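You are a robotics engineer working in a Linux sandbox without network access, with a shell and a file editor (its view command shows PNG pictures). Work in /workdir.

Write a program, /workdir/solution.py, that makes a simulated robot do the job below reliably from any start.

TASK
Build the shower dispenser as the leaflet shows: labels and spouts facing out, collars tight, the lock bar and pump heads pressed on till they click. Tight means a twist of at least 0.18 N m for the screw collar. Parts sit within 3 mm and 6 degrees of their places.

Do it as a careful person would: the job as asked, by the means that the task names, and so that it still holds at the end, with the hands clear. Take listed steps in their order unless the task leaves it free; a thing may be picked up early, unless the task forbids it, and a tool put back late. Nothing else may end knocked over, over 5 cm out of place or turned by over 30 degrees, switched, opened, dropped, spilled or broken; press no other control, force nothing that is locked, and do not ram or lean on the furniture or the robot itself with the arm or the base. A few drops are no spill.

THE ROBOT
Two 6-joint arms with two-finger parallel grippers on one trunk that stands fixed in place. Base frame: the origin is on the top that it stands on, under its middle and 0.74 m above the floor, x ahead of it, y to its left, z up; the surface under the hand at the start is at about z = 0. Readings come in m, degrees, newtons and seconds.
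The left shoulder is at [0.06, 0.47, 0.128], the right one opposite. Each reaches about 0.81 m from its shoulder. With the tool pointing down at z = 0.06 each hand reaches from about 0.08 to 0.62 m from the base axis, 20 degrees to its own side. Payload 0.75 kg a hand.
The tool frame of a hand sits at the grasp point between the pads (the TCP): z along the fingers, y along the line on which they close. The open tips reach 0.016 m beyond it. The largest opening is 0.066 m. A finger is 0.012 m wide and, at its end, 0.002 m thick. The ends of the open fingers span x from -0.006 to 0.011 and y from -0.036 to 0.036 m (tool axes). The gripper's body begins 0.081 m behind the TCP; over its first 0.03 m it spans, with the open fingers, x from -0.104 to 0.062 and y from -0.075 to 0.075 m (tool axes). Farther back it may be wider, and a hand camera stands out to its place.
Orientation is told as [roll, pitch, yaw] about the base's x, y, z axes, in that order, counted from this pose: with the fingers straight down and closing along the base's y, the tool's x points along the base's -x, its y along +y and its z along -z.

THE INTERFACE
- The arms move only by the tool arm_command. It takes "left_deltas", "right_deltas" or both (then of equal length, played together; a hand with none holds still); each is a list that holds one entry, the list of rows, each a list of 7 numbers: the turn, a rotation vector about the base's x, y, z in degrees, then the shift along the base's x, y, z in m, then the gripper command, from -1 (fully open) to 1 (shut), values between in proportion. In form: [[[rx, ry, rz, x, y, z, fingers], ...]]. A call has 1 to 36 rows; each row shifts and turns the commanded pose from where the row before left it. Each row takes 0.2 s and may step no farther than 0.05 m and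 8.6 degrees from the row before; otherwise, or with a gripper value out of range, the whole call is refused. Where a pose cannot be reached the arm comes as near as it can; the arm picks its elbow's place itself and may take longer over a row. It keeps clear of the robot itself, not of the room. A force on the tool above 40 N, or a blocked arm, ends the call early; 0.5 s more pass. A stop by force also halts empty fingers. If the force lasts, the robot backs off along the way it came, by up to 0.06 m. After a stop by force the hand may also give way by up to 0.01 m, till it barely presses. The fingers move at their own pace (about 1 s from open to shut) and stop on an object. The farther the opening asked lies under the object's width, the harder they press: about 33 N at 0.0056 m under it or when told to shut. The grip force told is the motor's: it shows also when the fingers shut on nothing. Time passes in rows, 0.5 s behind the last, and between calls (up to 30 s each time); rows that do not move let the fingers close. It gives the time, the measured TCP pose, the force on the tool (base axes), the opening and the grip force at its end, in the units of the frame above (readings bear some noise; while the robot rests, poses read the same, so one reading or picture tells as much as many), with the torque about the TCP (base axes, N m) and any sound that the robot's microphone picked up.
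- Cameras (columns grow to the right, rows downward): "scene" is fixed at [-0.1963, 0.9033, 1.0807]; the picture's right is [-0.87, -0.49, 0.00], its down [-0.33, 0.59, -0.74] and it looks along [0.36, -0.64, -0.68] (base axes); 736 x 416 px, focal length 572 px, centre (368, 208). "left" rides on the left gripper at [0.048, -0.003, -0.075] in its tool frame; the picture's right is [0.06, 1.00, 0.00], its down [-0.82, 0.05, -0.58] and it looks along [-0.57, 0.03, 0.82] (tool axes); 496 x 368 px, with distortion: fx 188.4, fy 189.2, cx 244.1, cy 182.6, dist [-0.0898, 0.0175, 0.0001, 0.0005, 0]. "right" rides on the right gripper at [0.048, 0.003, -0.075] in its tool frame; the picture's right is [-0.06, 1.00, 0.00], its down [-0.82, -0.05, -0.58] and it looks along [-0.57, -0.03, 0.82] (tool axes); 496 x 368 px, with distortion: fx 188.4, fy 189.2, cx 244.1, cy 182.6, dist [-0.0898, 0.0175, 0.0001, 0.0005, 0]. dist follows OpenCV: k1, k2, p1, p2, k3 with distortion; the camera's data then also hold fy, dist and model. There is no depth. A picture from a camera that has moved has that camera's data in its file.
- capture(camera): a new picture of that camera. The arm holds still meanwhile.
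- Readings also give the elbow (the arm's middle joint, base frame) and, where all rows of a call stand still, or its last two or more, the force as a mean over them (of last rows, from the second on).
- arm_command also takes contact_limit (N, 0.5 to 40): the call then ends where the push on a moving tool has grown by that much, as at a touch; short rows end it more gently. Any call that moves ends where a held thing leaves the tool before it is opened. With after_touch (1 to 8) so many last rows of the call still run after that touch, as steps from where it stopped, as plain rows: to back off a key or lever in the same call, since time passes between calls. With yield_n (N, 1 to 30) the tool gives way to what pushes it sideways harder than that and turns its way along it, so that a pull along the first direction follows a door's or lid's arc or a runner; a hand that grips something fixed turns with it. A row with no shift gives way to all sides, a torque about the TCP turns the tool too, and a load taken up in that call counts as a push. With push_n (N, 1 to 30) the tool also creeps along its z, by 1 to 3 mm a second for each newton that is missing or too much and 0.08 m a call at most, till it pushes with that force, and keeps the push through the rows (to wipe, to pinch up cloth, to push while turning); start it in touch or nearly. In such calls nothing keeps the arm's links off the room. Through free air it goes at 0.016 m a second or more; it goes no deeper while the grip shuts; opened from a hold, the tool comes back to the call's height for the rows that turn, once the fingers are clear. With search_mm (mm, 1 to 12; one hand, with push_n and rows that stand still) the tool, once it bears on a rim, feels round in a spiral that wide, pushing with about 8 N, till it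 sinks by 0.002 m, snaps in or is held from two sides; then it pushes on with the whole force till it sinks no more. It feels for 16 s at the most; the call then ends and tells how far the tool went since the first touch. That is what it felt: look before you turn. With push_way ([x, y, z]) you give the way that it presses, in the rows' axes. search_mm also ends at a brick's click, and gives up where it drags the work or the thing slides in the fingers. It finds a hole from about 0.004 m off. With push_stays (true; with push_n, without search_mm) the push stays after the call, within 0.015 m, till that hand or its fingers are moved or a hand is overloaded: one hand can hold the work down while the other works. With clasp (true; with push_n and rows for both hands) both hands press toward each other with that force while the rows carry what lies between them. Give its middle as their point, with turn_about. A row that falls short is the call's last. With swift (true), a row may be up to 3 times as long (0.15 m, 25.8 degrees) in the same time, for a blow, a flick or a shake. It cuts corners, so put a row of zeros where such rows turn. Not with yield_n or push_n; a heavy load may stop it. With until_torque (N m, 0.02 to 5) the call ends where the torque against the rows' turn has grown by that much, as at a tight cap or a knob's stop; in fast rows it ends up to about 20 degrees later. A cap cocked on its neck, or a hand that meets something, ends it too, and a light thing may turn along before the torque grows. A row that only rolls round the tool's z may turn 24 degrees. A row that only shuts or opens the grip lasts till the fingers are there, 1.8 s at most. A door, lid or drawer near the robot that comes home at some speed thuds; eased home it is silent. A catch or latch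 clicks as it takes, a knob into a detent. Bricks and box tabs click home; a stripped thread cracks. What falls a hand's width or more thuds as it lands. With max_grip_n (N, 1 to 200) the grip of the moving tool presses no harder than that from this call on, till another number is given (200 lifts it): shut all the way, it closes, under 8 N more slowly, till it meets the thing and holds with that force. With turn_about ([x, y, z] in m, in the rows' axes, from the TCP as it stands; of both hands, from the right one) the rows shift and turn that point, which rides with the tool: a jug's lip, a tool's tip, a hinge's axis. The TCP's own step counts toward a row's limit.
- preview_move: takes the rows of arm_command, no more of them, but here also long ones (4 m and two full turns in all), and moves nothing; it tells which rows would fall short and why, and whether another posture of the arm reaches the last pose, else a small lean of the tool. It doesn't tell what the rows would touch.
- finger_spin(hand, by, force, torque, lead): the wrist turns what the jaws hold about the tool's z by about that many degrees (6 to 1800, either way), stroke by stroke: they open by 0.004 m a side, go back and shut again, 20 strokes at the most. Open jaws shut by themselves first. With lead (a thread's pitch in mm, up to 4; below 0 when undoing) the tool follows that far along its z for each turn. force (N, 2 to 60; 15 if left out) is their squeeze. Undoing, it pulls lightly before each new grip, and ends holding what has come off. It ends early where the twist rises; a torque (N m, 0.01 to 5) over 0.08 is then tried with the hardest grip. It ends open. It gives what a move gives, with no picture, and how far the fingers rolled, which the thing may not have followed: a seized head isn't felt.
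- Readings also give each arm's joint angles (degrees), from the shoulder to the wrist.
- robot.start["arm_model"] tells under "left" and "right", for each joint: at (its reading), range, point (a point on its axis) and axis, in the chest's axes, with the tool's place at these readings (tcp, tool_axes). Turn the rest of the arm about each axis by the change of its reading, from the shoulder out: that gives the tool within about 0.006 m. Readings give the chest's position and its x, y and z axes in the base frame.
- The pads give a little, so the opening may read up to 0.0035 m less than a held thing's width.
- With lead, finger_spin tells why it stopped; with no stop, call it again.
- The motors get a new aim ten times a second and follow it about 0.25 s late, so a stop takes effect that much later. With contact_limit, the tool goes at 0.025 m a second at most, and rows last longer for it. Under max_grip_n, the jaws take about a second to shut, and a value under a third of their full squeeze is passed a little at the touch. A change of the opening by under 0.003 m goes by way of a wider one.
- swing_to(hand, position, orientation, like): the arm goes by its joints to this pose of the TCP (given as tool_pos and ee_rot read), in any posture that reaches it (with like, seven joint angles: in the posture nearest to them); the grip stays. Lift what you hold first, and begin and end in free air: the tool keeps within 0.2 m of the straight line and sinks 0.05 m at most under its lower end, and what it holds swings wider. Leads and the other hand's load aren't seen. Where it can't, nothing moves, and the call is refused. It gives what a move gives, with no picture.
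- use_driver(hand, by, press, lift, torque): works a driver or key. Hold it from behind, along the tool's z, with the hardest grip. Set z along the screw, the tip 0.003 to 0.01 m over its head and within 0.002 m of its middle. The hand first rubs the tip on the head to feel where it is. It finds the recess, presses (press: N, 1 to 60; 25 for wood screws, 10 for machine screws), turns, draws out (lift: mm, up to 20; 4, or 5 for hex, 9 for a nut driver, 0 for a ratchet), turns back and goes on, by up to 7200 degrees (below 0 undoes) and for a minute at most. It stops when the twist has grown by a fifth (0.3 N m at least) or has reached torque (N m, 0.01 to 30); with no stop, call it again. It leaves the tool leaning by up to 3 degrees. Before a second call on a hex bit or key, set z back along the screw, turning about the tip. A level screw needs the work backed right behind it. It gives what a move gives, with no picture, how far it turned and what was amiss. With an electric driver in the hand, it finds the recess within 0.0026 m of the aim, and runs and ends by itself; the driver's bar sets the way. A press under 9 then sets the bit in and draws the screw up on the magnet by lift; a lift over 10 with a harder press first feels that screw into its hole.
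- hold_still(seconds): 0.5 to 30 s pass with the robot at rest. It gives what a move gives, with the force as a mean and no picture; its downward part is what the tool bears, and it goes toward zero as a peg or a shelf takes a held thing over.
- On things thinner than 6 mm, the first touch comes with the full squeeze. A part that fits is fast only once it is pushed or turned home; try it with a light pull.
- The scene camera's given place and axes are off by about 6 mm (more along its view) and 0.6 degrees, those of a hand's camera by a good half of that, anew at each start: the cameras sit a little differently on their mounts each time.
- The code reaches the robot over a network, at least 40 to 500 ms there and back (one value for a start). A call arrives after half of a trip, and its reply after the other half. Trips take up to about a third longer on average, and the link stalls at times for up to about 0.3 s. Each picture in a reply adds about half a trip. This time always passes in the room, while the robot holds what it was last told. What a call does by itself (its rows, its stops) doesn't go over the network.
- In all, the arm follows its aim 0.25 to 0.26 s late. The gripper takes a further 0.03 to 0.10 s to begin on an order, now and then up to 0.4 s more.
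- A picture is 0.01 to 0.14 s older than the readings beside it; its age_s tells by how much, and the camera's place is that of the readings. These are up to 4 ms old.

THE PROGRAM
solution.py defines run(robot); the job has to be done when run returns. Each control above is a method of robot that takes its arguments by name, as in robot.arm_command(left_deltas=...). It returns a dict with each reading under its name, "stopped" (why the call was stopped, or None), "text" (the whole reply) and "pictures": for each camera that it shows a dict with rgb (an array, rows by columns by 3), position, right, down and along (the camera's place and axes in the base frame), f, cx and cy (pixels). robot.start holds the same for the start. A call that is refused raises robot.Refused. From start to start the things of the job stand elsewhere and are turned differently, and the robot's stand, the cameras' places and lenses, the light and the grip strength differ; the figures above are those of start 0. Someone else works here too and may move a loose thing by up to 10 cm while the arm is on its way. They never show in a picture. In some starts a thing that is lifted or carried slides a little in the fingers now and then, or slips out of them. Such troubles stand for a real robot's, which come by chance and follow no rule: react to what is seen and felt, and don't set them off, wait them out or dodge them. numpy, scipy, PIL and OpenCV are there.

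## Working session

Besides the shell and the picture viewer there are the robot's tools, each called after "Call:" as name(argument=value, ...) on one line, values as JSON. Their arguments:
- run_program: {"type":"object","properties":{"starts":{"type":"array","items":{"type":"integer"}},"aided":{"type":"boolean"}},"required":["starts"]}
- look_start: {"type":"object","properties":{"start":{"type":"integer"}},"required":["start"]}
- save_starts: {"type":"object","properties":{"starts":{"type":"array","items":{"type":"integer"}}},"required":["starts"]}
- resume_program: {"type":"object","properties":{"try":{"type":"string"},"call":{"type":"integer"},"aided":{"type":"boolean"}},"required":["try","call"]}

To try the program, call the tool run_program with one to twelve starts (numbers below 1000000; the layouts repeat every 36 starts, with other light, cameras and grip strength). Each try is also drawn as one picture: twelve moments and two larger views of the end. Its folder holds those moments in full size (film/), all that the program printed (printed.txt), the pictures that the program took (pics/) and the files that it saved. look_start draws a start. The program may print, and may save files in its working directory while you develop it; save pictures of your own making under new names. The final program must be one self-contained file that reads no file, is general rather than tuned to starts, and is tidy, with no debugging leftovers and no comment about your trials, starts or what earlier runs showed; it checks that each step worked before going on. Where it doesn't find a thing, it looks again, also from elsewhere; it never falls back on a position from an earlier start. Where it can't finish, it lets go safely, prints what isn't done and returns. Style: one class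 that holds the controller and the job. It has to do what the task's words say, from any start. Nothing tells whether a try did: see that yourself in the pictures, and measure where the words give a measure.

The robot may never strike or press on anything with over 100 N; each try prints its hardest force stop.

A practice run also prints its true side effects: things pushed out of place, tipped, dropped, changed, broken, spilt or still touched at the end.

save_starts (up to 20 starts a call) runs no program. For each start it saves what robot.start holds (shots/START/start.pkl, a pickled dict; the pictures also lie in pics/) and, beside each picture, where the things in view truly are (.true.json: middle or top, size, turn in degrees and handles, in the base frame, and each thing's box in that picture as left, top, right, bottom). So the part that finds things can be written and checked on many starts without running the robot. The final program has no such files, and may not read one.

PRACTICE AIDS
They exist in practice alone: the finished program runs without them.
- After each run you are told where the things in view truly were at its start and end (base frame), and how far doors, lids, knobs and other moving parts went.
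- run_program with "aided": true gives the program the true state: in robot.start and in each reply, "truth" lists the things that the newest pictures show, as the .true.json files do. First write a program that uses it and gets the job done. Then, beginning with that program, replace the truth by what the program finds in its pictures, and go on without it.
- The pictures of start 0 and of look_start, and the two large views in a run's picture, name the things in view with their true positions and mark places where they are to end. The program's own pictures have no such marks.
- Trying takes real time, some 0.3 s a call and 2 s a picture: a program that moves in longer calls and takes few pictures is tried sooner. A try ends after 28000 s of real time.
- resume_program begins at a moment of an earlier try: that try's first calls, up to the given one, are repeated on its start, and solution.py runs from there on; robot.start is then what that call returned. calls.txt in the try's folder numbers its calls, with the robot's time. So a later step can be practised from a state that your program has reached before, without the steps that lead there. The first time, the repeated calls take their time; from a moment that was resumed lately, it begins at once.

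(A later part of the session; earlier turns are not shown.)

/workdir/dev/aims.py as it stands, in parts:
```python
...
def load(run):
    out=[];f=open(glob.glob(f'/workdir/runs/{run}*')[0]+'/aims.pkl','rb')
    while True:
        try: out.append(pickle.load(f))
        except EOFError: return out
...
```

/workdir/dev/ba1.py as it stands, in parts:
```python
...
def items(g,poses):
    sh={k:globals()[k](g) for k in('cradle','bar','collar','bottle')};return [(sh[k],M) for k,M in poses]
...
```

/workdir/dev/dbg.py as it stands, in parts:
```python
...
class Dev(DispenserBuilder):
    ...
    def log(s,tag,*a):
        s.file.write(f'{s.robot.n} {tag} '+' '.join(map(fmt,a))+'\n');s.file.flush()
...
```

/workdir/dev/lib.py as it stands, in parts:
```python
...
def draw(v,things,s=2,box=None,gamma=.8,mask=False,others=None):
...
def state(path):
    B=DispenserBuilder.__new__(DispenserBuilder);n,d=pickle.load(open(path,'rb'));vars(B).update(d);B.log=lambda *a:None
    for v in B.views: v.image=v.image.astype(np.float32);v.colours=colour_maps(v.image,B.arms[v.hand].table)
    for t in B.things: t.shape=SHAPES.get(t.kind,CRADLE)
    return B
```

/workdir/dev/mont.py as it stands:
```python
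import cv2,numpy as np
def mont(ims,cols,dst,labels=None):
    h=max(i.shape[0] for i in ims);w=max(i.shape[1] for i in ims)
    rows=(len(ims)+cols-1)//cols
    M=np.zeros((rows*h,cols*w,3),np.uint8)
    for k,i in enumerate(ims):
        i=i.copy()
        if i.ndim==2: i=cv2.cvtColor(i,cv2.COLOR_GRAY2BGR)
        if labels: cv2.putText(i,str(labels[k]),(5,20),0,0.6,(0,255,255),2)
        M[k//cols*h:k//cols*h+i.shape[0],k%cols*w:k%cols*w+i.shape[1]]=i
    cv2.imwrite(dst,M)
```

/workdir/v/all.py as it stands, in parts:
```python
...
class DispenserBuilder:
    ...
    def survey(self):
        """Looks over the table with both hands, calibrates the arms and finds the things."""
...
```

```bash
cd /workdir; cat src/o_move.py; cat dev/dbg.py; cat dev/mk.py dev/rs.py
```

```text
    # -- choosing moves

    def place_of(self, kind, bay):
        """Where a part of a bay belongs and what it sits on there, or None while that is missing."""
        if kind in BAYS or kind == "bar":
            return self.cradle.pose @ frame(POST_TOP * UP if kind == "bar" else (0, BAYS[kind], CRADLE_FLOOR)), self.cradle
        seat = self.built.get((bay if kind == "pump" else "pump", bay))
        height = {"pump": BOTTLE_TOP, "collar": THREAD_START, "head": HEAD_SEAT}[kind]
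        return seat and (upright(carry(seat.pose, height * UP), yaw_of(self.cradle.pose)), seat)

    def free_seats(self, kind):
        """The empty places, other than the table, where a thing of a kind can sit."""
        places = [self.place_of(kind, bay) for bay in (BAYS if INVENTORY[kind] > 1 else [kind])] if kind in PARTS else []
        if kind == "pump":
            places += [(rack.pose @ frame((0, k * RACK_PITCH, RACK_TOP)), rack) for rack in self.every("rack") for k in (-1, 0, 1)]
        taken = [thing.pose for thing in self.every(kind) if all(thing is not arm.held for arm in self.arms.values())]
        return [place for place in places if place and all(apart(place[0], pose) > 0.02 for pose in taken)]

    def spots(self, thing):
        """Places where a thing can wait: poses, each with the thing that it would sit on."""
        if thing.kind == "pump":
            return self.free_seats("pump")
        poses = upright(self.random.uniform((0.08, -0.4, 0), (0.48, 0.4, 0), (1500, 3)), self.random.uniform(-np.pi, np.pi, 1500))
        balls = PARTS[thing.kind].balls
        room = distance_to(gather(self.obstacles(thing)[1:]), carry(poses, balls[:, :3]).reshape(-1, 3)).reshape(len(poses), -1)
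        poses = poses[(room - balls[:, 3]).min(1) > 0.025]
        poses = poses[np.argsort(np.abs(poses[:, 1, 3]) * self.random.uniform(0, 1, len(poses)) ** 2)]
        return [(pose, None) for pose in poses[:60]]

    def grasp_costs(self, thing, pose, seat, among=slice(None)):
        """For each arm, how awkward each grasp is with the thing at a pose."""
        handling, pose = PARTS[thing.kind], raised(pose, max(-pose[2, 3], 0))
        things = self.obstacles(thing) + [Record(shape=thing.shape, pose=pose)]
        costs = {hand: np.full(len(handling.grasps), np.inf) for hand in self.arms}
        for hand, arm in self.arms.items():
            costs[hand][among] = column_costs(arm, pose @ handling.grasps[among], handling.opening,
                                              handling.rise if seat else HOVER, things)
            costs[hand] += self.restless * self.random.uniform(0, 1, len(handling.grasps))
        return costs

    def best_move(self, thing, taking, leaving):
        options = [Record(arm=arm, cost=cost, take=take, leave=leave) for hand, arm in self.arms.items()
                   for cost, take, leave in [pair_grasps(PARTS[thing.kind], taking[hand], leaving[hand])]]
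        return min(options, key=lambda option: option.cost)

    def plan_move(self, thing, goal, seat):
        """The next move that brings a thing toward its goal: straight there, or to a place between."""
        taking, leaving = self.grasp_costs(thing, thing.pose, thing.seat), self.grasp_costs(thing, goal, seat)
        best = self.best_move(thing, taking, leaving)
        best.goal, best.seat = goal, seat
        useful = np.isfinite([*taking.values(), *leaving.values()]).any(0) | PARTS[thing.kind].spins
        for spot, under in self.spots(thing) if best.cost > RELAY_COST + 1 else []:
            there = self.grasp_costs(thing, spot, under, useful)
            first = self.best_move(thing, taking, there)
            first.cost += RELAY_COST + self.best_move(thing, there, leaving).cost
            if first.cost < best.cost:
                best, first.goal, first.seat = first, spot, under
        if not np.isfinite(best.cost):
            raise Setback(f"no grasp brings the {thing.kind} to its place")
        return best

    # -- handling

    def reach_for(self, arm, thing, grasp, hover, point=PINCH):
        """Comes down to a grasp with the fingers open, and makes sure twice that the thing is there."""
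        self.travel(arm, motor_joints(arm, raised(thing.pose @ grasp, hover)))
        for height in (0.02, 0.011):
            fit = self.sight(thing, self.look(arm))
            if fit.match < GOOD_MATCH:
                self.lose(thing, f"the {thing.kind} is not where it was")
            thing.pose, target = fit.pose, fit.pose @ grasp
            self.glide(arm, raised(target, height))
        if self.lower(arm, target, point, 0.005) > 0.004:
            raise Setback(f"the fingers were held up over the {thing.kind}")
        self.settle(arm, target, point, 0.001, 3)

    def pick(self, arm, thing, grasp):
        """Takes a thing from above and lifts it clear."""
        handling = PARTS[thing.kind]
        arm.asked = handling.opening
        self.reach_for(arm, thing, grasp, HOVER)
        self.shut_fingers(arm)
        if not -0.007 < arm.opening - handling.width < 0.003:
            self.lose(thing, f"the fingers missed the {thing.kind}")
        arm.held, arm.hold = thing, inverse(self.tool(arm)) @ thing.pose
        arm.hold[1, 3] -= (arm.hold @ grasp)[1, 3]
        seated, thing.seat = thing.seat, None
        self.rise(arm, handling.rise if seated else 0.03)

    def vantage(self, arm, above, point):
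        """Joint angles near a pose above a seat from which the held thing hides little of the seat."""
        local = carry(inverse(above), point)
        way = unit(above[:3, 0] * (1, 1, 0))
        shift = np.clip((local[0] - 0.036) / (above[:3, 0] @ way), -0.04, 0.03)
        joints = motor_joints(arm, shifted(above, np.outer(shift * np.linspace(0, 1, 9), way)))
        fine = (joint_margin(joints) > 5 * DEG) & (clearance(arm, joints, self.balls(arm), self.obstacles(arm.held)) > 0.003)
        return joints[np.cumprod(fine[1:]).sum()]

    def approach(self, arm, goal, seat):
        """Carries the held thing over its goal and looks at both. Gives the goal as it was seen."""
        rise = PARTS[arm.held.kind].rise if seat else HOVER
        self.travel(arm, self.vantage(arm, raised(goal @ inverse(arm.hold), rise + 0.004), goal[:3, 3]))
        view = self.look(arm)
        self.sight_held(arm, view)
        if seat is not None:
            fit = self.sight(seat, view)
            if fit.match > 0.45 and fit.seen > 12:
                goal = shifted(goal, (fit.pose @ inverse(seat.pose) @ goal - goal)[:3, 3])
        self.glide(arm, raised(goal @ inverse(arm.hold), rise))
        return goal

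    def insert(self, arm, goal):
        """Steers the held thing down through its gates and into its seat. Tells whether it got there."""
        handling, self.sounds, passed = PARTS[arm.held.kind], [], None
        for top, bottom, corners, within in handling.gates:
            self.sight_held(arm, self.look(arm))
            target, points = goal @ inverse(arm.hold), carry(arm.hold, corners)
            if passed is not None and self.miss(arm, target, carry(arm.hold, passed))[0] > 0.009:
                return False
            if self.miss(arm, target, points)[1] > top + 0.01 and self.glide(arm, raised(target, top + 0.004), 0.008):
                return False
            self.settle(arm, raised(target, top), points, within, 5)
            left, passed = self.lower(arm, raised(target, bottom - 0.001), points, 0.005), corners
            if bottom and left > 0.005:
                return False
        if left > 0.0045 and not self.heard("snap"):
            self.press(arm, 8, search_mm=3)
        for force in (10, 15, 19) if handling.clicks else ():
            if not self.heard("snap") and self.miss(arm, target, points)[1] > -0.003:
                self.press(arm, force)
        return self.heard("snap") if handling.clicks else self.miss(arm, target, points)[1] < 0.004

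    def put(self, arm, goal, seat):
        """Sets the held thing on the table or into a seat, lets go and checks that it is there."""
        thing = arm.held
        for _ in range(3):
            seen = self.approach(arm, goal, seat)
            if seat is None:
                self.glide(arm, raised(seen @ inverse(arm.hold), 0.012))
                self.lower(arm, raised(seen @ inverse(arm.hold), -0.003))
                break
            if self.insert(arm, seen):
                break
            self.anchor(arm)
            self.rise(arm, PARTS[thing.kind].rise - self.miss(arm, seen @ inverse(arm.hold))[1])
        else:
            raise Setback(f"the {thing.kind} does not go into its place")
        arm.held, thing.pose, thing.seat = None, goal, seat
        self.open_fingers(arm, PARTS[thing.kind].opening)
        self.rise(arm, 0.05 if seat else HOVER)
        self.confirm(thing, self.look(arm))

    def put_aside(self, arm):
        """Sets down what an arm holds, at the handiest place where it can wait."""
        thing, handling, options = arm.held, PARTS[arm.held.kind], []
        for spot, seat in self.spots(thing):
            goals = spot @ upright((0, 0, 0), np.arange(0, 360, 15 if seat else 360) * DEG)
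            costs = column_costs(arm, raised(goals @ inverse(arm.hold), 0 if seat else 0.012), handling.opening,
                                 handling.rise if seat else HOVER, self.obstacles(thing))
            options.append((costs.min() + 5 * apart(spot, self.tool(arm)), goals[costs.argmin()], seat))
        cost, goal, seat = min(options, key=lambda option: option[0], default=(np.inf, None, None))
        if not np.isfinite(cost):
            raise Setback(f"there is no place to set the {thing.kind} down")
        self.put(arm, goal, seat)

    def recover(self):
        """Brings both hands, empty, into free air."""
        for arm in self.arms.values():
            if arm.held is not None:
                self.anchor(arm)
                self.put_aside(arm)
            elif np.abs(arm.joints - PARKED[arm.hand]).max() > 10 * DEG:
                self.open_fingers(arm, min(max(arm.asked, arm.opening + 0.012, 0.03), OPEN))
                self.rise(arm, np.clip(0.22 - self.tool(arm)[2, 3], 0.005, 0.05))

    # -- the job

    def install(self, kind, bay):
        """Brings a part to its place in a bay, by way of a place between where it must."""
        for _ in range(5):
            if (kind, bay) in self.built:
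                return
            if kind in self.last_seen or not self.loose(kind):
                self.seek(kind)
            goal, seat = self.place_of(kind, bay)
            thing = max(self.loose(kind), key=lambda one: one.pose[1, 3] + (apart(one.pose, goal) < 0.02))
            if kind in BAYS and not thing.faced:
                self.face(thing)
            move, grasps = self.plan_move(thing, goal, seat), PARTS[kind].grasps
            self.pick(move.arm, thing, grasps[move.take])
            self.put(move.arm, move.goal @ grasps[move.leave] @ inverse(grasps[move.take]), move.seat)
            askew = 0 if PARTS[kind].spins else abs(wrapped(yaw_of(thing.pose) - yaw_of(goal)))
            if move.goal is goal and askew < 5 * DEG:
                self.built[kind, bay] = thing
        if (kind, bay) not in self.built:
            raise Setback(f"the {kind} does not come to sit right")

    def fit_bottle(self, bay):
        """Stands a bottle in its bay and checks that its label faces out."""
        self.install(bay, bay)
        bottle, self.views = self.built[bay, bay], self.views[-1:]
        self.face(bottle)
        if abs(wrapped(yaw_of(bottle.pose) - yaw_of(self.cradle.pose))) > 45 * DEG:
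            del self.built[bay, bay]
            raise Setback(f"the {bay} bottle's label does not face out")

    def fit_collar(self, bay):
        """Sets a collar on a neck and screws it down, stroke by stroke, till it is tight."""
        self.install("collar", bay)
        collar, axis = self.built["collar", bay], np.zeros(3)
        collar.pose = upright(collar.pose[:3, 3])
        grips = tool_at(0.0145 * UP, np.arange(0, 360, 5) * DEG)
        options = [(arm, grip, motor_joints(arm, raised(collar.pose @ grip, 0.025))) for arm in self.arms.values() for grip in grips]
        arm, grip, _ = max(options, key=lambda option: min(option[2][2], 60 * DEG) - abs(option[2][5] + 125 * DEG))
        arm.asked = 0.048
        self.reach_for(arm, collar, grip, 0.025, axis)
        while collar.turned < 1300 * DEG:
            self.shut_fingers(arm, 15)
            if abs(arm.opening - 2 * COLLAR_RADIUS) > 0.004:
                self.lose(collar, "the fingers missed the collar")
            start, stroke = arm.joints[5], 125 * DEG - arm.joints[5]
            snug = self.roll(arm, stroke, 7.5 * DEG, THREAD_PITCH * stroke / (2 * np.pi), until_torque=0.08)
            collar.turned += arm.joints[5] - start
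            collar.pose = raised(collar.pose, -THREAD_PITCH * (arm.joints[5] - start) / (2 * np.pi))
            tight = snug and collar.turned > 620 * DEG and self.tighten(arm)
            self.open_fingers(arm, 0.048)
            if tight:
                collar.seat.shape = SHAPES["capped"]
                self.rise(arm, 0.035)
                self.confirm(collar, self.look(arm))
                return
            self.roll(arm, start - arm.joints[5], 8 * DEG)
            self.settle(arm, upright(collar.pose[:3, 3]) @ grip, axis, 0.0008)
        del self.built["collar", bay]
        raise Setback("the collar does not take the thread")

    def tighten(self, arm):
        """Turns the held collar on slowly with the full grip. Tells whether it bore the twist wanted."""
        self.shut_fingers(arm)
        stopped = self.roll(arm, 36 * DEG, 1.2 * DEG, until_torque=TIGHT)
        return "torque" in (stopped or "") or arm.twist > TIGHT

    def insist(self, step, tries=6):
        """Does a step, and again after each setback. Tells whether it was done."""
        for attempt in range(tries):
            self.restless = 0.3 * attempt
            try:
                if attempt:
                    self.recover()
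                step()
                return True
            except (Setback, self.robot.Refused) as setback:
                print("Setback:", setback)
        return False

    def build(self):
        steps = [("finding the parts", self.survey)]
        steps += [(f"the {bay} bottle", partial(self.fit_bottle, bay)) for bay in BAYS]
        steps += [(f"the {bay} bottle's pump", partial(self.install, "pump", bay)) for bay in BAYS]
        steps += [(f"the {bay} bottle's collar", partial(self.fit_collar, bay)) for bay in BAYS]
        steps += [("the lock bar", partial(self.install, "bar", "bar"))]
        steps += [(f"the {bay} bottle's pump head", partial(self.install, "head", bay)) for bay in BAYS]
        while steps and self.insist(steps[0][1]):
            steps.pop(0)
        if steps:
            self.insist(self.recover, 3)
        self.insist(self.park, 3)
        print("Not done: " + ", ".join(name for name, _ in steps) if steps else "The dispenser is built.")

    def park(self):
        for arm in self.arms.values():
            if np.abs(arm.joints - PARKED[arm.hand]).max() > 10 * DEG:
                self.travel_alone(arm, PARKED[arm.hand])


def run(robot):
    DispenserBuilder(robot).build()
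import sys,pickle,time,os,traceback
np.set_printoptions(suppress=True,linewidth=200,precision=1)
class Proxy:
    def __init__(s,robot): s.robot=robot;s.start=robot.start;s.Refused=robot.Refused;s.n=0;s.truth=robot.start.get('truth') or [];s.out=lambda *a:None
    def __getattr__(s,name):
        def call(**k):
            try: r=getattr(s.robot,name)(**k)
            except s.Refused as e: s.out('  # REFUSED',name,str(e)[:200]);raise
            s.n+=1;s.last=r
            if name=='capture' and r.get('truth'): s.truth=r['truth']
            if name!='capture':
                odd={a:(b.split('; the commanded')[0] if isinstance(b,str) else b) for a,b in r.items() if b and not a.startswith(('stopped in','left','right','chest','clock','text','truth','pictures','stops so far'))}
                if odd: s.out('  #',name,odd)
            return r
        return call
def fmt(x):
    if isinstance(x,(float,np.floating)): return '%.1f'%(x*1e3) if abs(x)<.2 else '%.1f'%x
    if isinstance(x,tuple): return '('+' '.join(map(fmt,x))+')'
    return str(x)
TN={'orange':'orange','white':'white','green':'green','pump':'dip tube','collar':'collar','head':'head','bar':'lock bar'}
class Dev(DispenserBuilder):
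    depth=0
    def __init__(s,robot):
        s.file=open('log.txt','w');p=Proxy(robot);p.out=s.log;s.last_view=None;super().__init__(p)
    def log(s,tag,*a):
        s.file.write(f'{s.robot.n} {tag} '+' '.join(map(fmt,a))+'\n');s.file.flush()
    def truth(s,t,pose=None):
        p=(t.pose if pose is None else pose)[:3,3];c=[x for x in s.robot.truth if TN.get(t.kind,'?') in x['name']]
        if not c: return ''
        x=min(c,key=lambda x:np.linalg.norm(np.array(x['centre'])[:2]-p[:2]));return 'T %s y%.0f t%.0f z%s'%(x['centre'],x['yaw'],x['tilt'],x['foot_top_z'][0])
    def logfit(s,tag,t,before,f):
        d=step_between(before,f.pose);s.log(tag,t.kind,'m%.2f/%d'%(f.match,f.seen),d[:3]/DEG,d[3:]*1e3,s.truth(t,f.pose))
    def sight(s,t,view,*a):
        s.depth+=1;f=super().sight(t,view,*a);s.depth-=1
        if not s.depth: s.logfit('sight/'+sys._getframe(1).f_code.co_name,t,t.pose,f);s.last_view.fits.append(Record(kind=t.kind,pose=f.pose));s.keep()
        return f
    def sight_held(s,arm,view):
        before=view.tool@arm.hold;f=super().sight_held(arm,view);s.logfit('held',arm.held,before,f);view.fits.append(Record(kind=arm.held.kind,pose=f.pose));s.keep();return f
    def aim(s,arm,aims,**k):
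        q,l=arm.joints.copy(),arm.lead.copy();r=super().aim(arm,aims,**k)
        with open('aims.pkl','ab') as f: pickle.dump((s.robot.n,arm.hand,sys._getframe(1).f_code.co_name,sys._getframe(2).f_code.co_name,q,l,aims[-1],arm.joints.copy(),arm.force.copy()),f)
        return r
    def picture(s,arm):
        v=s.last_view=super().picture(arm);v.fits=[];v.n=s.robot.n;v.table=arm.table;v.hold=getattr(arm,'hold',None);v.truth=s.robot.truth
        v.things=[Record(kind=t.kind,pose=t.pose.copy(),held=t is arm.held,seat=getattr(t.seat,'kind',None)) for t in s.things]
        if s.things: s.keep()
        return v
    def keep(s):
        v=s.last_view;d=Record(**{k:x for k,x in vars(v).items() if k not in('colours','image','mask')});d.png=cv2.imencode('.png',v.image.astype(np.uint8))[1];pickle.dump(d,open('v%04d.view'%v.n,'wb'))
    def lower(s,arm,pose,point=PINCH,*a):
        m=s.miss(arm,pose,point);r=super().lower(arm,pose,point,*a);s.log('lower',m,s.miss(arm,pose,point),arm.force);return r
    def press(s,arm,F,**k):
        p=s.tool(arm);super().press(arm,F,**k);s.log('press',F,k,step_between(p,s.tool(arm))[3:]*1e3,arm.force)
    def roll(s,arm,angle,*a,**k):
        p,q=s.tool(arm),arm.joints[5];r=super().roll(arm,angle,*a,**k);s.log('roll',round(angle/DEG),round((arm.joints[5]-q)/DEG),step_between(p,s.tool(arm))[3:]*1e3,arm.force,'tq %.2f'%s.reading[arm.hand+'_torque'][2],'lead %.1f'%(arm.lead[5]/DEG));return r
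    def shut_fingers(s,arm,*a):
        super().shut_fingers(arm,*a);s.log('shut',arm.opening,str(s.reading[arm.hand+'_grip_force']))
    def plan_move(s,t,goal,seat):
        m=super().plan_move(t,goal,seat);n=PARTS[t.kind].sides;s.log('MOVE',t.kind,m.arm.hand,'%.1f'%m.cost,divmod(int(m.take),n),divmod(int(m.leave),n),'' if m.goal is goal else 'RELAY %s'%(m.goal[:3,3]*1e3),'t',round(s.reading['clock']));return m
    def add(s,t,seat=None):
        super().add(t,seat);s.log('add',t.kind,t.pose[:3,3]*1e3,round(yaw_of(t.pose)/DEG),round(lean_of(t.pose)/DEG),'m%.2f/%d'%(getattr(t,'match',1),getattr(t,'seen',0)),s.truth(t))
    def look_at(s,*a,**k):
        s.log('look_at',sys._getframe(1).f_code.co_name);return super().look_at(*a,**k)
    def insist(s,step,*a):
        def traced():
            try: step()
            except Setback as e: s.log('SETBACK',e,s.reading['clock']);raise
        return super().insist(traced,*a)
    def survey(s):
        super().survey();s.save('survey')
    def save(s,name):
        d={k:v for k,v in vars(s).items() if k not in('robot','file','reading','last_view')}
        keep=[(v,v.image,v.colours) for v in s.views+[a.lens for a in s.arms.values()]]
        for v,im,_ in keep: v.image=im.astype(np.uint8);v.colours=None
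        pickle.dump((s.robot.n,d),open(name+'.state','wb'))
        for v,im,c in keep: v.image=im;v.colours=c
        s.log('saved',name,'t',round(s.reading['clock']),'cpu',round(time.process_time()))
def run(robot):
    B=Dev(robot);B.build();B.save('end');B.robot.capture(camera='scene')
    for t in B.robot.truth: B.log('END',t['name'],t['centre'],str(t['yaw']),str(t['tilt']),t['foot_top_z'])
import glob,sys
s=''.join(open(f).read() for f in sorted(glob.glob('/workdir/src/[a-z]_*.py')))
for f in sys.argv[1:]: s+='\n\n'+open(f).read()
open('/workdir/solution.py','w').write(s);compile(s,'solution.py','exec');print(len(s.splitlines()),'lines')
"summary of runs: python3 dev/rs.py 023"
import sys,glob,re,numpy as np
for d in sorted(glob.glob(f'/workdir/runs/{sys.argv[1]}_start*'),key=lambda x:int(x.split('start')[1])):
    L=open(d+'/log.txt').read().splitlines();o=[]
    for l in L:
        if 'SETBACK' in l or 'REFUSED' in l or 'RELAY' in l or re.search('thud|pop|crack|passed its limit',l) or ' press ' in l: o.append(re.sub(r'\s+',' ',l)[:70])
    print(d.split('/')[-1],'|'.join(o[:int(sys.argv[2]) if len(sys.argv)>2 else 12]))
```

```bash
cd /workdir; cat /sys/fs/cgroup/memory.events /sys/fs/cgroup/memory.peak /sys/fs/cgroup/memory.max 2>/dev/null; free -m; dmesg 2>/dev/null | tail -5; cat dev/lib.py dev/sh.py dev/z.py dev/dims.py dev/hc.py; df -h . | tail -1; du -sh runs
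```

```text
               total        used        free      shared  buff/cache   available
Mem:            3987         278        3807          13          51        3709
Swap:              0           0           0
import os;os.environ["OMP_NUM_THREADS"]=os.environ["OPENBLAS_NUM_THREADS"]="1"
import sys,pickle,glob,time,json
sys.path.insert(0,'/workdir/dev')
open('/workdir/v/all.py','w').write(SRC:=''.join(open(f).read() for f in sorted(glob.glob('/workdir/src/[a-z]_*.py'))));exec(compile(SRC,'/workdir/v/all.py','exec'),globals())
from mont import mont
np.set_printoptions(suppress=True,linewidth=220,precision=2)
def mkview(pic,hand,opening,table=None):
    u,_,v=np.linalg.svd(np.c_[pic['right'],pic['down'],pic['along']]);C=frame(pic['position'],u@v)
    w=Record(hand=hand,image=pic['rgb'].astype(np.float32),pose=C,tool=C@inverse(CAMERA_MOUNT[hand]),opening=opening,dist=np.array(pic['dist']),focal=np.array([pic['f'],pic['fy']]),centre=np.array([pic['cx'],pic['cy']]))
    w.joints=joints_for(hand,w.tool);w.mask=finger_mask(w)
    if table is not None: w.colours=colour_maps(w.image,table)
    return w
def draw(v,things,s=2,box=None,gamma=.8,mask=False,others=None):
    x0,y0,x1,y1=box or (0,0,496,368)
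    im=(255*(v.image[...,::-1]/255.)**gamma)
    if mask: im[v.mask>0]=im[v.mask>0]*.7+(0,60,0)
    im=cv2.resize(im[y0:y1,x0:x1].astype(np.uint8),None,fx=s,fy=s,interpolation=cv2.INTER_CUBIC)
    S=gather(things if others is None else others)
    for t in things:
        P=edge_points(t.shape.edges,t.pose,v.pose[:3,3])[0];P=P[~hidden_by(S,v.pose[:3,3],P)]
        for u in project(v,P):
            if abs(u).max()<2000: cv2.circle(im,tuple((((u-(x0,y0)+.5)*s-.5)*16).astype(int)),14,(0,0,255),-1,16,4)
    return im
def state(path):
    B=DispenserBuilder.__new__(DispenserBuilder);n,d=pickle.load(open(path,'rb'));vars(B).update(d);B.log=lambda *a:None
    for v in B.views: v.image=v.image.astype(np.float32);v.colours=colour_maps(v.image,B.arms[v.hand].table)
    for t in B.things: t.shape=SHAPES.get(t.kind,CRADLE)
    return B
from lib import *
def loadview(run,n):
    v=pickle.load(open(glob.glob(f'/workdir/runs/{run}/v{int(n):04d}.view')[0] if not str(n).endswith('view') else n,'rb'));v.image=cv2.imdecode(v.png,1).astype(np.float32);v.mask=finger_mask(v)
    for t in v.fits+v.things: t.shape=SHAPES.get(t.kind,CRADLE)
    return v
if __name__=='__main__':
    box=(125,30,375,240);ims=[];lab=[];run=sys.argv[1];s=2
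    for a in sys.argv[2:]:
        if a=='full': box=(0,0,496,300);s=1.25;continue
        if '_' in a: run=a;continue
        v=loadview(run,a);ims.append(draw(v,v.fits,s,box,.7,others=v.fits));lab.append(a)
    mont(ims,min(3,len(ims)),'/workdir/v/a.png',lab)
"python3 dev/z.py r s RUN n n ... : zoomed crops round the first fit"
from sh import *
r,s=int(sys.argv[1]),float(sys.argv[2]);ims=[];lab=[];k=0;bare=False
for a in sys.argv[3:]:
    if '_' in a: run=a;continue
    if a in 'ABC': k='ABC'.index(a);continue
    if a=='bare': bare=not bare;continue
    v=loadview(run,a);t=v.fits[min(k,len(v.fits)-1)];z={'pump':.025,'head':.01,'collar':.01,'bar':0}.get(t.kind,.12)
    u=np.clip(project(v,carry(t.pose,np.array([0,0,z]))),r,(496-r,368-r)).astype(int)
    ims.append(draw(v,[] if bare else v.fits,s,(u[0]-r,u[1]-r,u[0]+r,u[1]+r),.7,others=v.fits+[x for x in v.things if not x.held and all(apart(x.pose,f.pose)>.01 or x.kind!=f.kind for f in v.fits)]));lab.append(a)
mont(ims,min(4,len(ims)),'/workdir/v/a.png',lab)
from sh import *
def fitdims(make,G,cases,slack,reaches=(4,3,2,2,1.5),sig=.003,masked=True):
    "cases: list of (pose, views, others); make(G)->{tag:edges},solids"
    keys=list(G);G0=dict(G);poses=[c[0].copy() for c in cases]
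    def sh(g):
        e,s=make(Record(**{k:v/1e3 for k,v in g.items()}));return shape(list(e.values()),s),np.concatenate([[k]*len(v) for k,v in e.items()])
    for reach in reaches:
        S,tags=sh(G);alt=[sh({**G,k:G[k]+.01})[0] for k in keys];H=np.eye(len(keys))/(sig*1e3)**2;b=-H@np.array([G[k]-G0[k] for k in keys]);st={};back=[]
        for n,(p0,views,others) in enumerate(cases):
            pose=poses[n];K=np.diag(1/np.array(slack)**2);Hh=np.zeros((6+len(keys),)*2);Hh[:6,:6]=K;bb=np.r_[K@step_between(pose,p0),np.zeros(len(keys))]
            B=gather([Record(shape=S,pose=pose)]+others)
            for v in views:
                eye=v.pose[:3,3];P,D,O=edge_points(S.edges,pose,eye);ok=(read_map(v.mask,project(v,P))==0)
                if ok.sum()<4: continue
                ok&=~hidden_by(B,eye,P)
                if ok.sum()<4: continue
                P=P[ok];off,nr,w=trace_edges(v,P,D[ok],O[ok],S.edges[ok,10],reach);U=project(v,P)
                g=((project(v,P+1e-5*np.eye(3)[:,None])-U)*nr).sum(-1).T/1e-5
                J=np.c_[np.cross(P-pose[:3,3],g),g,np.array([((edge_points(a.edges,pose,eye)[0][ok]-P)*g).sum(1)/.01 for a in alt]).T]
                t=w/(1+(off/(.3*reach))**2);Hh+=J.T@(J*t[:,None]);bb+=J.T@(t*off)
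                for k in set(tags[ok]): st.setdefault(str(k),[]).append(np.c_[off,w][tags[ok]==k])
            I=np.linalg.inv(Hh[:6,:6]);H=H+Hh[6:,6:]-Hh[6:,:6]@I@Hh[:6,6:];b=b+bb[6:]-Hh[6:,:6]@I@bb[:6];back.append((I,bb[:6],Hh[:6,6:]))
        x=np.linalg.solve(H,b)
        for k,d in zip(keys,x): G[k]+=d
        for n,(I,b6,C) in enumerate(back): poses[n]=nudged(poses[n],I@(b6-C@x))
    print(' '.join(f'{k}={G[k]:.2f}({s:.2f})' for k,s in zip(keys,np.sqrt(np.diag(np.linalg.inv(H))))))
    print(' '.join(f'{k}:{len(x)}/{((x[:,1]>.3)&(abs(x[:,0])<.8)).mean():.2f}' for k,x in sorted((k,np.concatenate(x)) for k,x in st.items())))
    return sh(G)[0],poses
def crop(v,things,p,r=45,s=4):
    u=np.clip(project(v,np.array(p,float)),r,(496-r,368-r)).astype(int);return draw(v,things,s,(u[0]-r,u[1]-r,u[0]+r,u[1]+r))
from dims import *
C=[]
for run,ns in (('022_start11',(520,552,570)),('022_start13',(543,583,610,501))):
    for n in ns:
        v=loadview(run,n);f=v.fits[-1];t=min([t for t in v.things if t.kind=='pump'],key=lambda t:apart(t.pose,f.pose))
        C.append((upright(np.r_[f.pose[:2,3],.148]),[v],[x for x in v.fits[:-1]]+[x for x in v.things if x.kind=='bar']))
def make(g):
    e=dict(out=ring(g.oz,g.orr,32),hole=ring(.0073,g.hr,16,1),boss=rod((0,0,.009),(0,0,.02),g.br,3,1),bt=ring(g.bt,g.br2,16,1),stem=rod((0,0,.025),(0,0,.038),g.sr,3),top=ring(.04,g.sr2,10))
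    s=[cylinder(.017,-.011,g.oz),cylinder(.0066,0,g.bt),cylinder(.0037,0,.0395)]
    return e,s
G=dict(oz=6.8,orr=17.2,hr=7,br=6.8,bt=21.2,br2=6.5,sr=3.8,sr2=2.7)
S,poses=fitdims(make,G,C,[.5*DEG,.5*DEG,3*DEG,.002,.002,.0007],reaches=(4,3,2.5,2,2,1.5,1.5),sig=.002)
ims=[crop(c[1][0],[Record(shape=S,pose=p)],carry(p,np.array([0,0,.02])),36,5) for c,p in zip(C,poses)]
for c,p in zip(C,poses): print(p[:3,3]*1e3,[t['centre'] for t in c[1][0].truth if 'dip' in t['name'] and abs(t['centre'][1]-p[1,3])<.01])
mont(ims,4,'/workdir/v/a.png',['']*16)
/dev/vda        252G  4.0G   78G   5% /
2.5G	runs
```

```bash
cd /workdir; python3 dev/rs.py 023 8 | cut -c1-500; grep -n -E "roll|shut|SETBACK" runs/023_start0/log.txt | sed -n 8,30p | cut -c1-150
```

```text
023_start0 469 SETBACK the collar is not where it was 840.6|506 press 8 {'search_mm': 3} [-0.6 -1.4 0.2] [1.5 2.3 9.6]|619 MOVE head right 3.7 (7 5) (7 5) RELAY [122.6 -11.3 0. ] t 1116
023_start1 
023_start2 544 SETBACK the bar slipped out of the fingers 960.4|652 SETBACK the head is not where it was 1134.1
023_start3 
023_start4 486 MOVE bar left 3.9 (0 1) (0 0) RELAY [366.5 51.3 0. ] t 889
023_start5 347 press 8 {'search_mm': 3} [-0.4 -0.1 -0. ] [-0.3 -5. 6.9]|368 press 8 {'search_mm': 3} [0.5 2.3 0.4] [-1.5 0.4 15.8]|390 press 8 {'search_mm': 3} [ 0.5 0. -0. ] [-0.4 3.8 12.1]|392 SETBACK the collar does not go into its place 623.5|514 SETBACK the collar is not where it was put 831.2|560 # arm_command {'stopped': 'stopped in row 2 (left hand): the arm w|560 SETBACK the left arm was stopped on its way 962.2|561 # arm_command {'hardest press of base, trunk or arm so far': '41 N
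023_start6 180 MOVE pump right 5.9 (3 3) (3 4) RELAY [301.2 30.3 148.1] t 306|376 press 8 {'search_mm': 3} [-2.8 1.8 -8. ] [0. 0.2 1.6]|619 MOVE head right 3.6 (7 7) (7 7) RELAY [173.7 -74.1 0. ] t 1033
023_start7 259 # arm_command {'stopped': 'stopped in row 10 (right hand): the for|545 SETBACK the fingers missed the collar 955.6|552 SETBACK the collar is not where it was 968.5|627 SETBACK the collar was not found 1221.9|698 SETBACK the collar was not found 1624.8|776 SETBACK the collar was not found 2036.5|807 SETBACK no grasp brings the collar to its place 2197.3
023_start11 402 press 8 {'search_mm': 3} [-0. 2.6 0.4] [-3.3 -5.8 9.5]|420 press 8 {'search_mm': 3} [0.5 3.1 0.1] [-0.2 -1.4 11.9]
023_start22 177 MOVE pump right 5.7 (3 3) (3 4) RELAY [305.2 33.3 148.4] t 330|453 press 8 {'search_mm': 3} [-1.1 -2.3 -9.6] [ 1. -0.7 1. ]|519 press 8 {'search_mm': 3} [ 0.9 -3.9 -5.3] [3.2 3.1 3.3]|634 MOVE head right 3.1 (0 4) (0 4) RELAY [133.5 -3.6 0. ] t 1158
111:351 shut 33.1 12.8
112:352 roll 249 249 [ 0.4 -0.7 -0.8] [-1.  -1.   0.5] tq 0.02 lead 0.3
113:355 roll -249 -249 [-0.   0.2  0.6] [ 1.2  1.2 -0.9] tq -0.02 lead -0.3
114:356 shut 32.5 15.8
115:357 roll 249 249 [-0.3 -0.8 -2.2] [ 0.2 -1.2  2.7] tq 0.02 lead 0.1
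116:360 roll -250 -250 [ 0.6 -0.7  0.6] [ 1.9 -1.9  1.1] tq 0.01 lead 0.0
117:363 shut 33.1 12.4
119:364 roll 250 235 [ 1.5  0.2 -2.1] [ 0.   1.1 -0.1] tq 0.02 lead 0.0
120:365 shut 31.9 31.8
122:366 roll 36 8 [ 0.5  0.3 -0. ] [0.5 0.5 0.4] tq -0.05 lead 0.0
128:383 shut 32.8 33.1
139:414 shut 32.4 12.7
140:415 roll 255 254 [-0.4 -1.8 -2.3] [-0.9 -0.1  4.4] tq 0.01 lead 0.6
141:418 roll -255 -255 [ 0.3 -0.2  0.7] [ 1.8 -1.3  0.3] tq 0.01 lead -0.3
142:420 shut 33.3 13.0
143:421 roll 253 253 [ 0.  -0.9 -0.6] [ 2.1 -2.9 -0.5] tq 0.05 lead 0.1
144:424 roll -253 -253 [-0.7 -0.2  0.8] [-1.7  3.3 -2.5] tq -0.01 lead -0.3
145:427 shut 33.0 12.6
146:428 roll 251 250 [ 1.7 -1.  -2.7] [ 1.8 -3.6  6.4] tq 0.22 lead 1.8
147:431 roll -251 -251 [0.1 0.2 0.4] [-0.7  2.7 -1.9] tq -0.04 lead -0.1
148:433 shut 33.0 16.1
150:434 roll 251 129 [0.3 7.4 4.3] [-2.1  2.7  3.5] tq 0.02 lead 0.0
151:435 shut 0.0 25.5
```

Call:
look_start(start=5)

```text
clock: 0.0
left_tool_pos: [0.3965, 0.4711, 0.2864]
left_ee_rot: [0.0, 0.7, -0.1]
left_force: [-0.5, -0.5, -0.6]
left_torque: [0.0, 0.05, 0.0]
left_opening: 0.0659
left_grip_force: 0.0
left_joint angles: [-0.2, -2.8, 0.0, 82.2, 0.0, 101.4, -0.3]
left_elbow: [0.1034, 0.4703, 0.4334]
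right_tool_pos: [0.3434, -0.4012, 0.2918]
right_ee_rot: [-0.2, 0.6, 0.0]
right_force: [-0.6, 1.4, 0.1]
right_torque: [-0.01, 0.02, -0.02]
right_opening: 0.0658
right_grip_force: 0.0
right_joint angles: [13.6, -11.3, 0.0, 90.3, 0.0, 101.7, 13.6]
right_elbow: [0.0583, -0.4714, 0.4332]
chest position: [0.0001, -0.0002, 0.1281]
chest axes: [[1.0, 0.0004, 0.0], [-0.0004, 1.0, 0.0], [0.0, 0.0, 1.0]]
pictures: runs/024_start5/pics/000_scene.png, runs/024_start5/pics/000_right.png, runs/024_start5/pics/000_left.png
```

View /workdir/runs/024_start5/pics/000_scene.png

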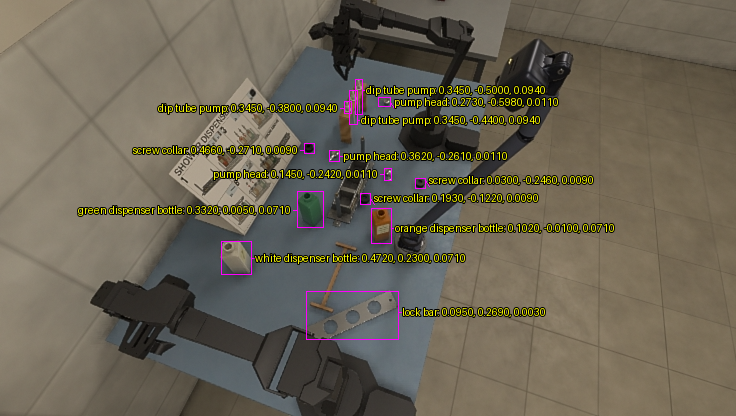

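```bash
cd /workdir; sed -n '/^55[0-9] /p;/^56[0-9] /p' runs/023_start5/log.txt | cut -c1-420; ls runs/023_start5 | tr '\n' ' ' | tail -c 300
```

```text
550 look_at seek
553 look_at seek
556 look_at seek
559 look_at seek
560   # arm_command {'stopped': 'stopped in row 2 (left hand): the arm was blocked (hand on something outside)', 'hardest press of base, trunk or arm so far': '41 N'}
560 SETBACK the left arm was stopped on its way 962.2
561   # arm_command {'hardest press of base, trunk or arm so far': '41 N'}
562   # swing_to {'hardest press of base, trunk or arm so far': '41 N'}
563   # arm_command {'hardest press of base, trunk or arm so far': '41 N'}
563 look_at seek
564   # arm_command {'hardest press of base, trunk or arm so far': '41 N'}
565   # arm_command {'hardest press of base, trunk or arm so far': '41 N'}
566 add collar [ 470.8 -270.4   -0.2] 0 0 m0.87/190 T [0.466, -0.271, 0.009] y-64 t0 z0.0
566 MOVE collar right 0.1 (0 7) (0 8)  t 979
567   # arm_command {'hardest press of base, trunk or arm so far': '41 N'}
568   # arm_command {'hardest press of base, trunk or arm so far': '41 N'}
569   # arm_command {'hardest press of base, trunk or arm so far': '41 N'}
ew v0570.view v0576.view v0580.view v0582.view v0590.view v0592.view v0601.view v0613.view v0615.view v0624.view v0636.view v0638.view v0646.view v0660.view v0668.view v0673.view v0680.view v0683.view v0685.view v0694.view v0696.view v0706.view v0720.view v0722.view v0729.view v0744.view v0746.view 
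```

```bash
cd /workdir; cat > dev/t.py <<'E'
from sh import *
ims=[];lab=[]
for run in ('023_start5','023_start0','023_start6','023_start22'):
    B=state(f'/workdir/runs/{run}/survey.state')
    for k in (13,27):
        v=B.views[k];ims.append(draw(v,[],0.75,None,.6));lab.append(run[4:]+' '+v.hand)
mont(ims,4,'/workdir/v/a.png',lab)
E
python3 dev/t.py
```

```text
(no output)
```

View /workdir/v/a.png

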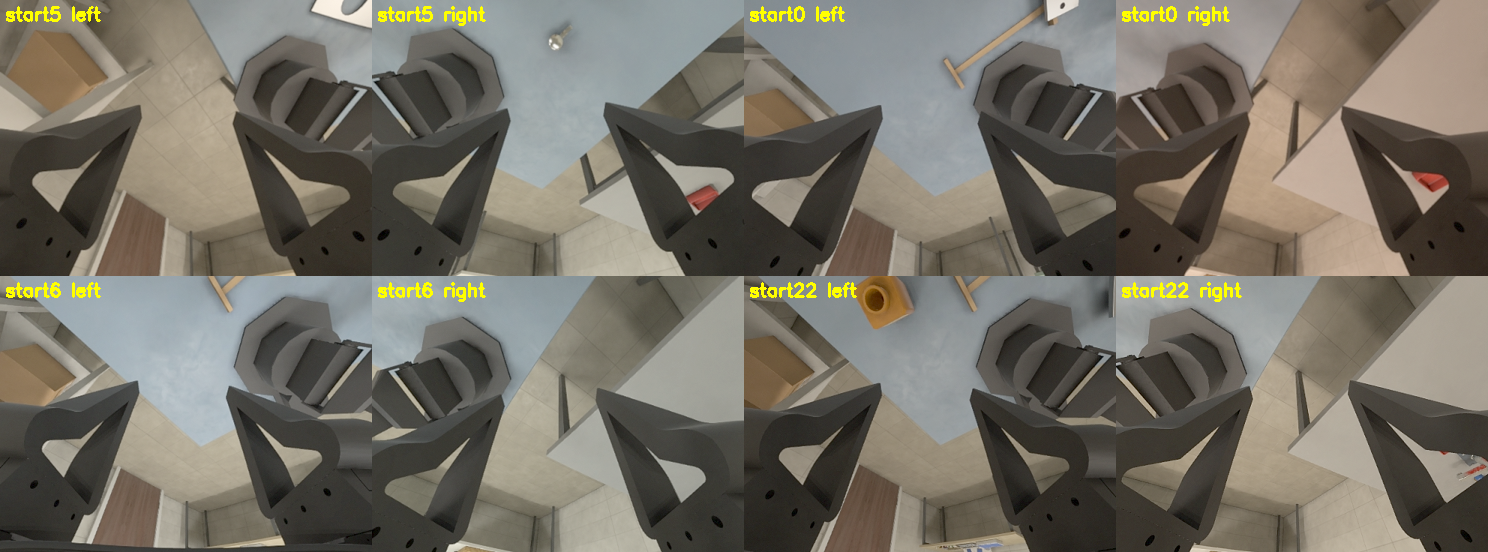

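```bash
cd /workdir; cat > dev/t.py <<'E'
from lib import *
out=[]
for d in sorted(glob.glob('/workdir/shots/*'),key=lambda x:int(x.split('/')[-1])):
    s=pickle.load(open(d+'/start.pkl','rb'));p=s['pictures']['scene'];im=p['rgb'].astype(np.float32)
    X,Y=np.meshgrid(np.arange(-.2,1.0,.004),np.arange(-1.1,1.1,.004),indexing='ij');P=np.stack([X,Y,0*X],-1)-p['position']
    z=P@p['along'];u=p['f']*(P@p['right'])/z+p['cx'];v=p['f']*(P@p['down'])/z+p['cy']
    w=cv2.remap(im,u.astype(np.float32),v.astype(np.float32),1);L=np.log(w+10);warm=L[...,0]-L[...,2]
    t=np.median(warm[(X>.1)&(X<.5)&(abs(Y)<.4)]);m=(abs(warm-t)<.1)&(w.sum(2)>60)
    ys=Y[0][m[(X[:,0]>.45)&(X[:,0]<.7)].mean(0)>.3];xs=X[:,0][m[:,abs(Y[0])<.5].mean(1)>.15]
    T=[x for f in glob.glob(d+'/pics/*scene.true.json') for x in (lambda j:j if isinstance(j,list) else j.get('things',[]))(json.load(open(f)))]
    c=np.array([x['centre'] for x in T])
    out.append('%s:y%.2f x%.2f/%.2f o%.2f/%.2f'%(d.split('/')[-1],ys.min(),xs.min(),xs.max(),c[:,1].min(),c[:,1].max()))
print(' | '.join(out))
E
python3 dev/t.py
```

```text
0:y-0.56 x-0.11/0.75 o-0.21/0.44 | 1:y-0.82 x-0.07/0.80 o-0.50/0.39 | 2:y-0.74 x-0.14/0.73 o-0.49/0.42 | 3:y-0.61 x-0.11/0.75 o-0.38/0.44 | 4:y-0.86 x-0.13/0.75 o-0.62/0.29 | 5:y-0.87 x-0.12/0.73 o-0.60/0.27 | 6:y-0.53 x-0.07/0.79 o-0.34/0.26 | 7:y-0.75 x-0.09/0.78 o-0.53/0.37 | 8:y-0.71 x-0.14/0.71 o-0.50/0.25 | 9:y-0.78 x-0.08/0.79 o-0.55/0.30 | 10:y-0.70 x-0.09/0.77 o-0.37/0.32 | 11:y-0.44 x-0.09/0.76 o-0.36/0.32 | 12:y-1.10 x-0.08/1.00 o-0.25/0.41 | 13:y-0.77 x-0.10/0.75 o-0.45/0.31 | 14:y-0.75 x-0.08/0.78 o-0.44/0.24 | 15:y-0.78 x-0.08/0.77 o-0.45/0.36 | 16:y-0.72 x-0.08/0.79 o-0.35/0.26 | 17:y-0.46 x-0.09/0.77 o-0.25/0.46 | 18:y-0.68 x-0.08/0.78 o-0.48/0.23 | 19:y-0.68 x-0.13/0.71 o-0.49/0.25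 | 20:y-0.70 x-0.09/0.78 o-0.37/0.42 | 21:y-0.62 x-0.14/0.71 o-0.37/0.37 | 22:y-0.61 x-0.07/0.80 o-0.37/0.63 | 23:y-0.86 x-0.13/0.72 o-0.59/0.24 | 24:y-0.61 x-0.08/0.78 o-0.31/0.41 | 25:y-0.65 x-0.11/0.76 o-0.36/0.44 | 26:y-0.59 x-0.11/0.76 o-0.27/0.54 | 27:y-0.80 x-0.08/0.79 o-0.53/0.39 | 28:y-0.70 x-0.08/0.78 o-0.35/0.20 | 29:y-0.61 x-0.07/0.81 o-0.27/0.42 | 30:y-0.60 x-0.08/0.79 o-0.34/0.51 | 31:y-0.73 x-0.12/0.75 o-0.35/0.30 | 32:y-0.70 x-0.07/0.80 o-0.43/0.43 | 33:y-0.72 x-0.08/0.77 o-0.49/0.50 | 34:y-0.68 x-0.09/0.76 o-0.35/0.38 | 35:y-0.69 x-0.06/0.81 o-0.35/0.47
```

```bash
cd /workdir; cat > dev/hl.py <<'E'
"large changes of the hold: python3 dev/hl.py 023"
import sys,glob,re,numpy as np
n={};
for d in sorted(glob.glob(f'/workdir/runs/{sys.argv[1]}_start*')):
    for l in open(d+'/log.txt'):
        m=re.match(r'(\d+) held (\w+) (m\S+) \[(.*?)\] \[(.*?)\] (.*)',l)
        if not m: continue
        r,s=(np.array(m[k].split(),float) for k in (4,5));n.setdefault(m[2],[]).append(float(m[3][1:5]))
        if np.linalg.norm(r[:2])>float(sys.argv[2]) or (np.linalg.norm(s)>3 and m[2] in('collar','head','pump')): print(d.split('start')[1],m[1],m[2],m[3],r,s,m[6].split('] ')[-1])
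print({k:(len(v),np.quantile(v,[.1,.5]).round(2).tolist()) for k,v in n.items()})
E
python3 dev/hl.py 023 2.5
```

```text
0 322 collar m0.98/30 [2.1 1.6 6.6] [-0.2  0.5  0.4] y132 t1 z0.202
0 388 collar m0.87/36 [-2.8 -1.9  7. ] [-0.  0.  1.] y-28 t0 z0.201
0 510 collar m0.77/36 [ 4.9  0.4 -2.5] [ 1.3  4.1 -1.9] y-91 t2 z0.199
11 508 collar m1.00/28 [-2.3  1.6  2.6] [-0.3 -0.4  0.4] y-118 t0 z0.169
2 333 collar m0.90/29 [-3.6  2.  -0.4] [-1.3 -1.6  1.8] y26 t0 z0.197
22 433 collar m0.85/31 [ 3.1 -1.9  0.3] [-0.1 -0.1 -0.1] y-111 t1 z0.197
22 652 head m0.85/39 [-0.4 -3.5 -2.8] [2.2 0.  1.5] y-117 t5 z0.047
4 309 collar m0.91/31 [-2.3  1.4 -2.6] [-0.3 -0.4 -3.1] y-75 t1 z0.198
5 490 collar m0.98/31 [ 2.7 -1.7 -6.1] [-0.1 -0.4  0.9] y-5 t0 z0.201
5 590 collar m0.99/29 [-0.   3.9  4.4] [-0.3  0.   0.6] y130 t0 z0.203
5 601 collar m0.77/29 [-0.3  3.   5.5] [ 0.2 -0.1 -0.3] y127 t0 z0.172
5 613 collar m0.65/28 [ 0.1 -0.1 -1.6] [ 0.7 -0.2  4.2] y126 t12 z0.203
5 694 collar m1.00/27 [-2.9  1.7 -2.9] [-0.2 -0.3  1.1] y3 t0 z0.204
5 720 collar m0.96/29 [-3.2  2.1 -4.8] [-0.4 -0.7  1.1] y7 t0 z0.202
6 358 collar m0.95/32 [2.8 1.6 3.5] [0.  0.1 0.9] y132 t0 z0.205
6 664 head m0.89/46 [ 2.   4.2 -5.2] [-0.7  0.2  0. ] y-91 t0 z0.214
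7 247 pump m0.82/39 [-2.3  7.7  1.7] [-1.5 -0.6 -1.1] y180 t3 z0.134
7 483 collar m0.93/30 [ 3.2 -1.7  3.2] [1.1 1.4 1.4] y85 t0 z0.2
{'orange': (24, [0.75, 0.86]), 'white': (24, [0.68, 0.79]), 'green': (24, [0.75, 0.82]), 'pump': (84, [0.77, 0.88]), 'collar': (107, [0.66, 0.84]), 'bar': (15, [0.81, 0.84]), 'head': (39, [0.73, 0.82])}
```

```bash
cd /workdir; python3 dev/z.py 55 3.4 bare 023_start0 322 388 023_start5 490 694 bare 023_start0 322 388 023_start5 490 694
```

```text
(no output)
```

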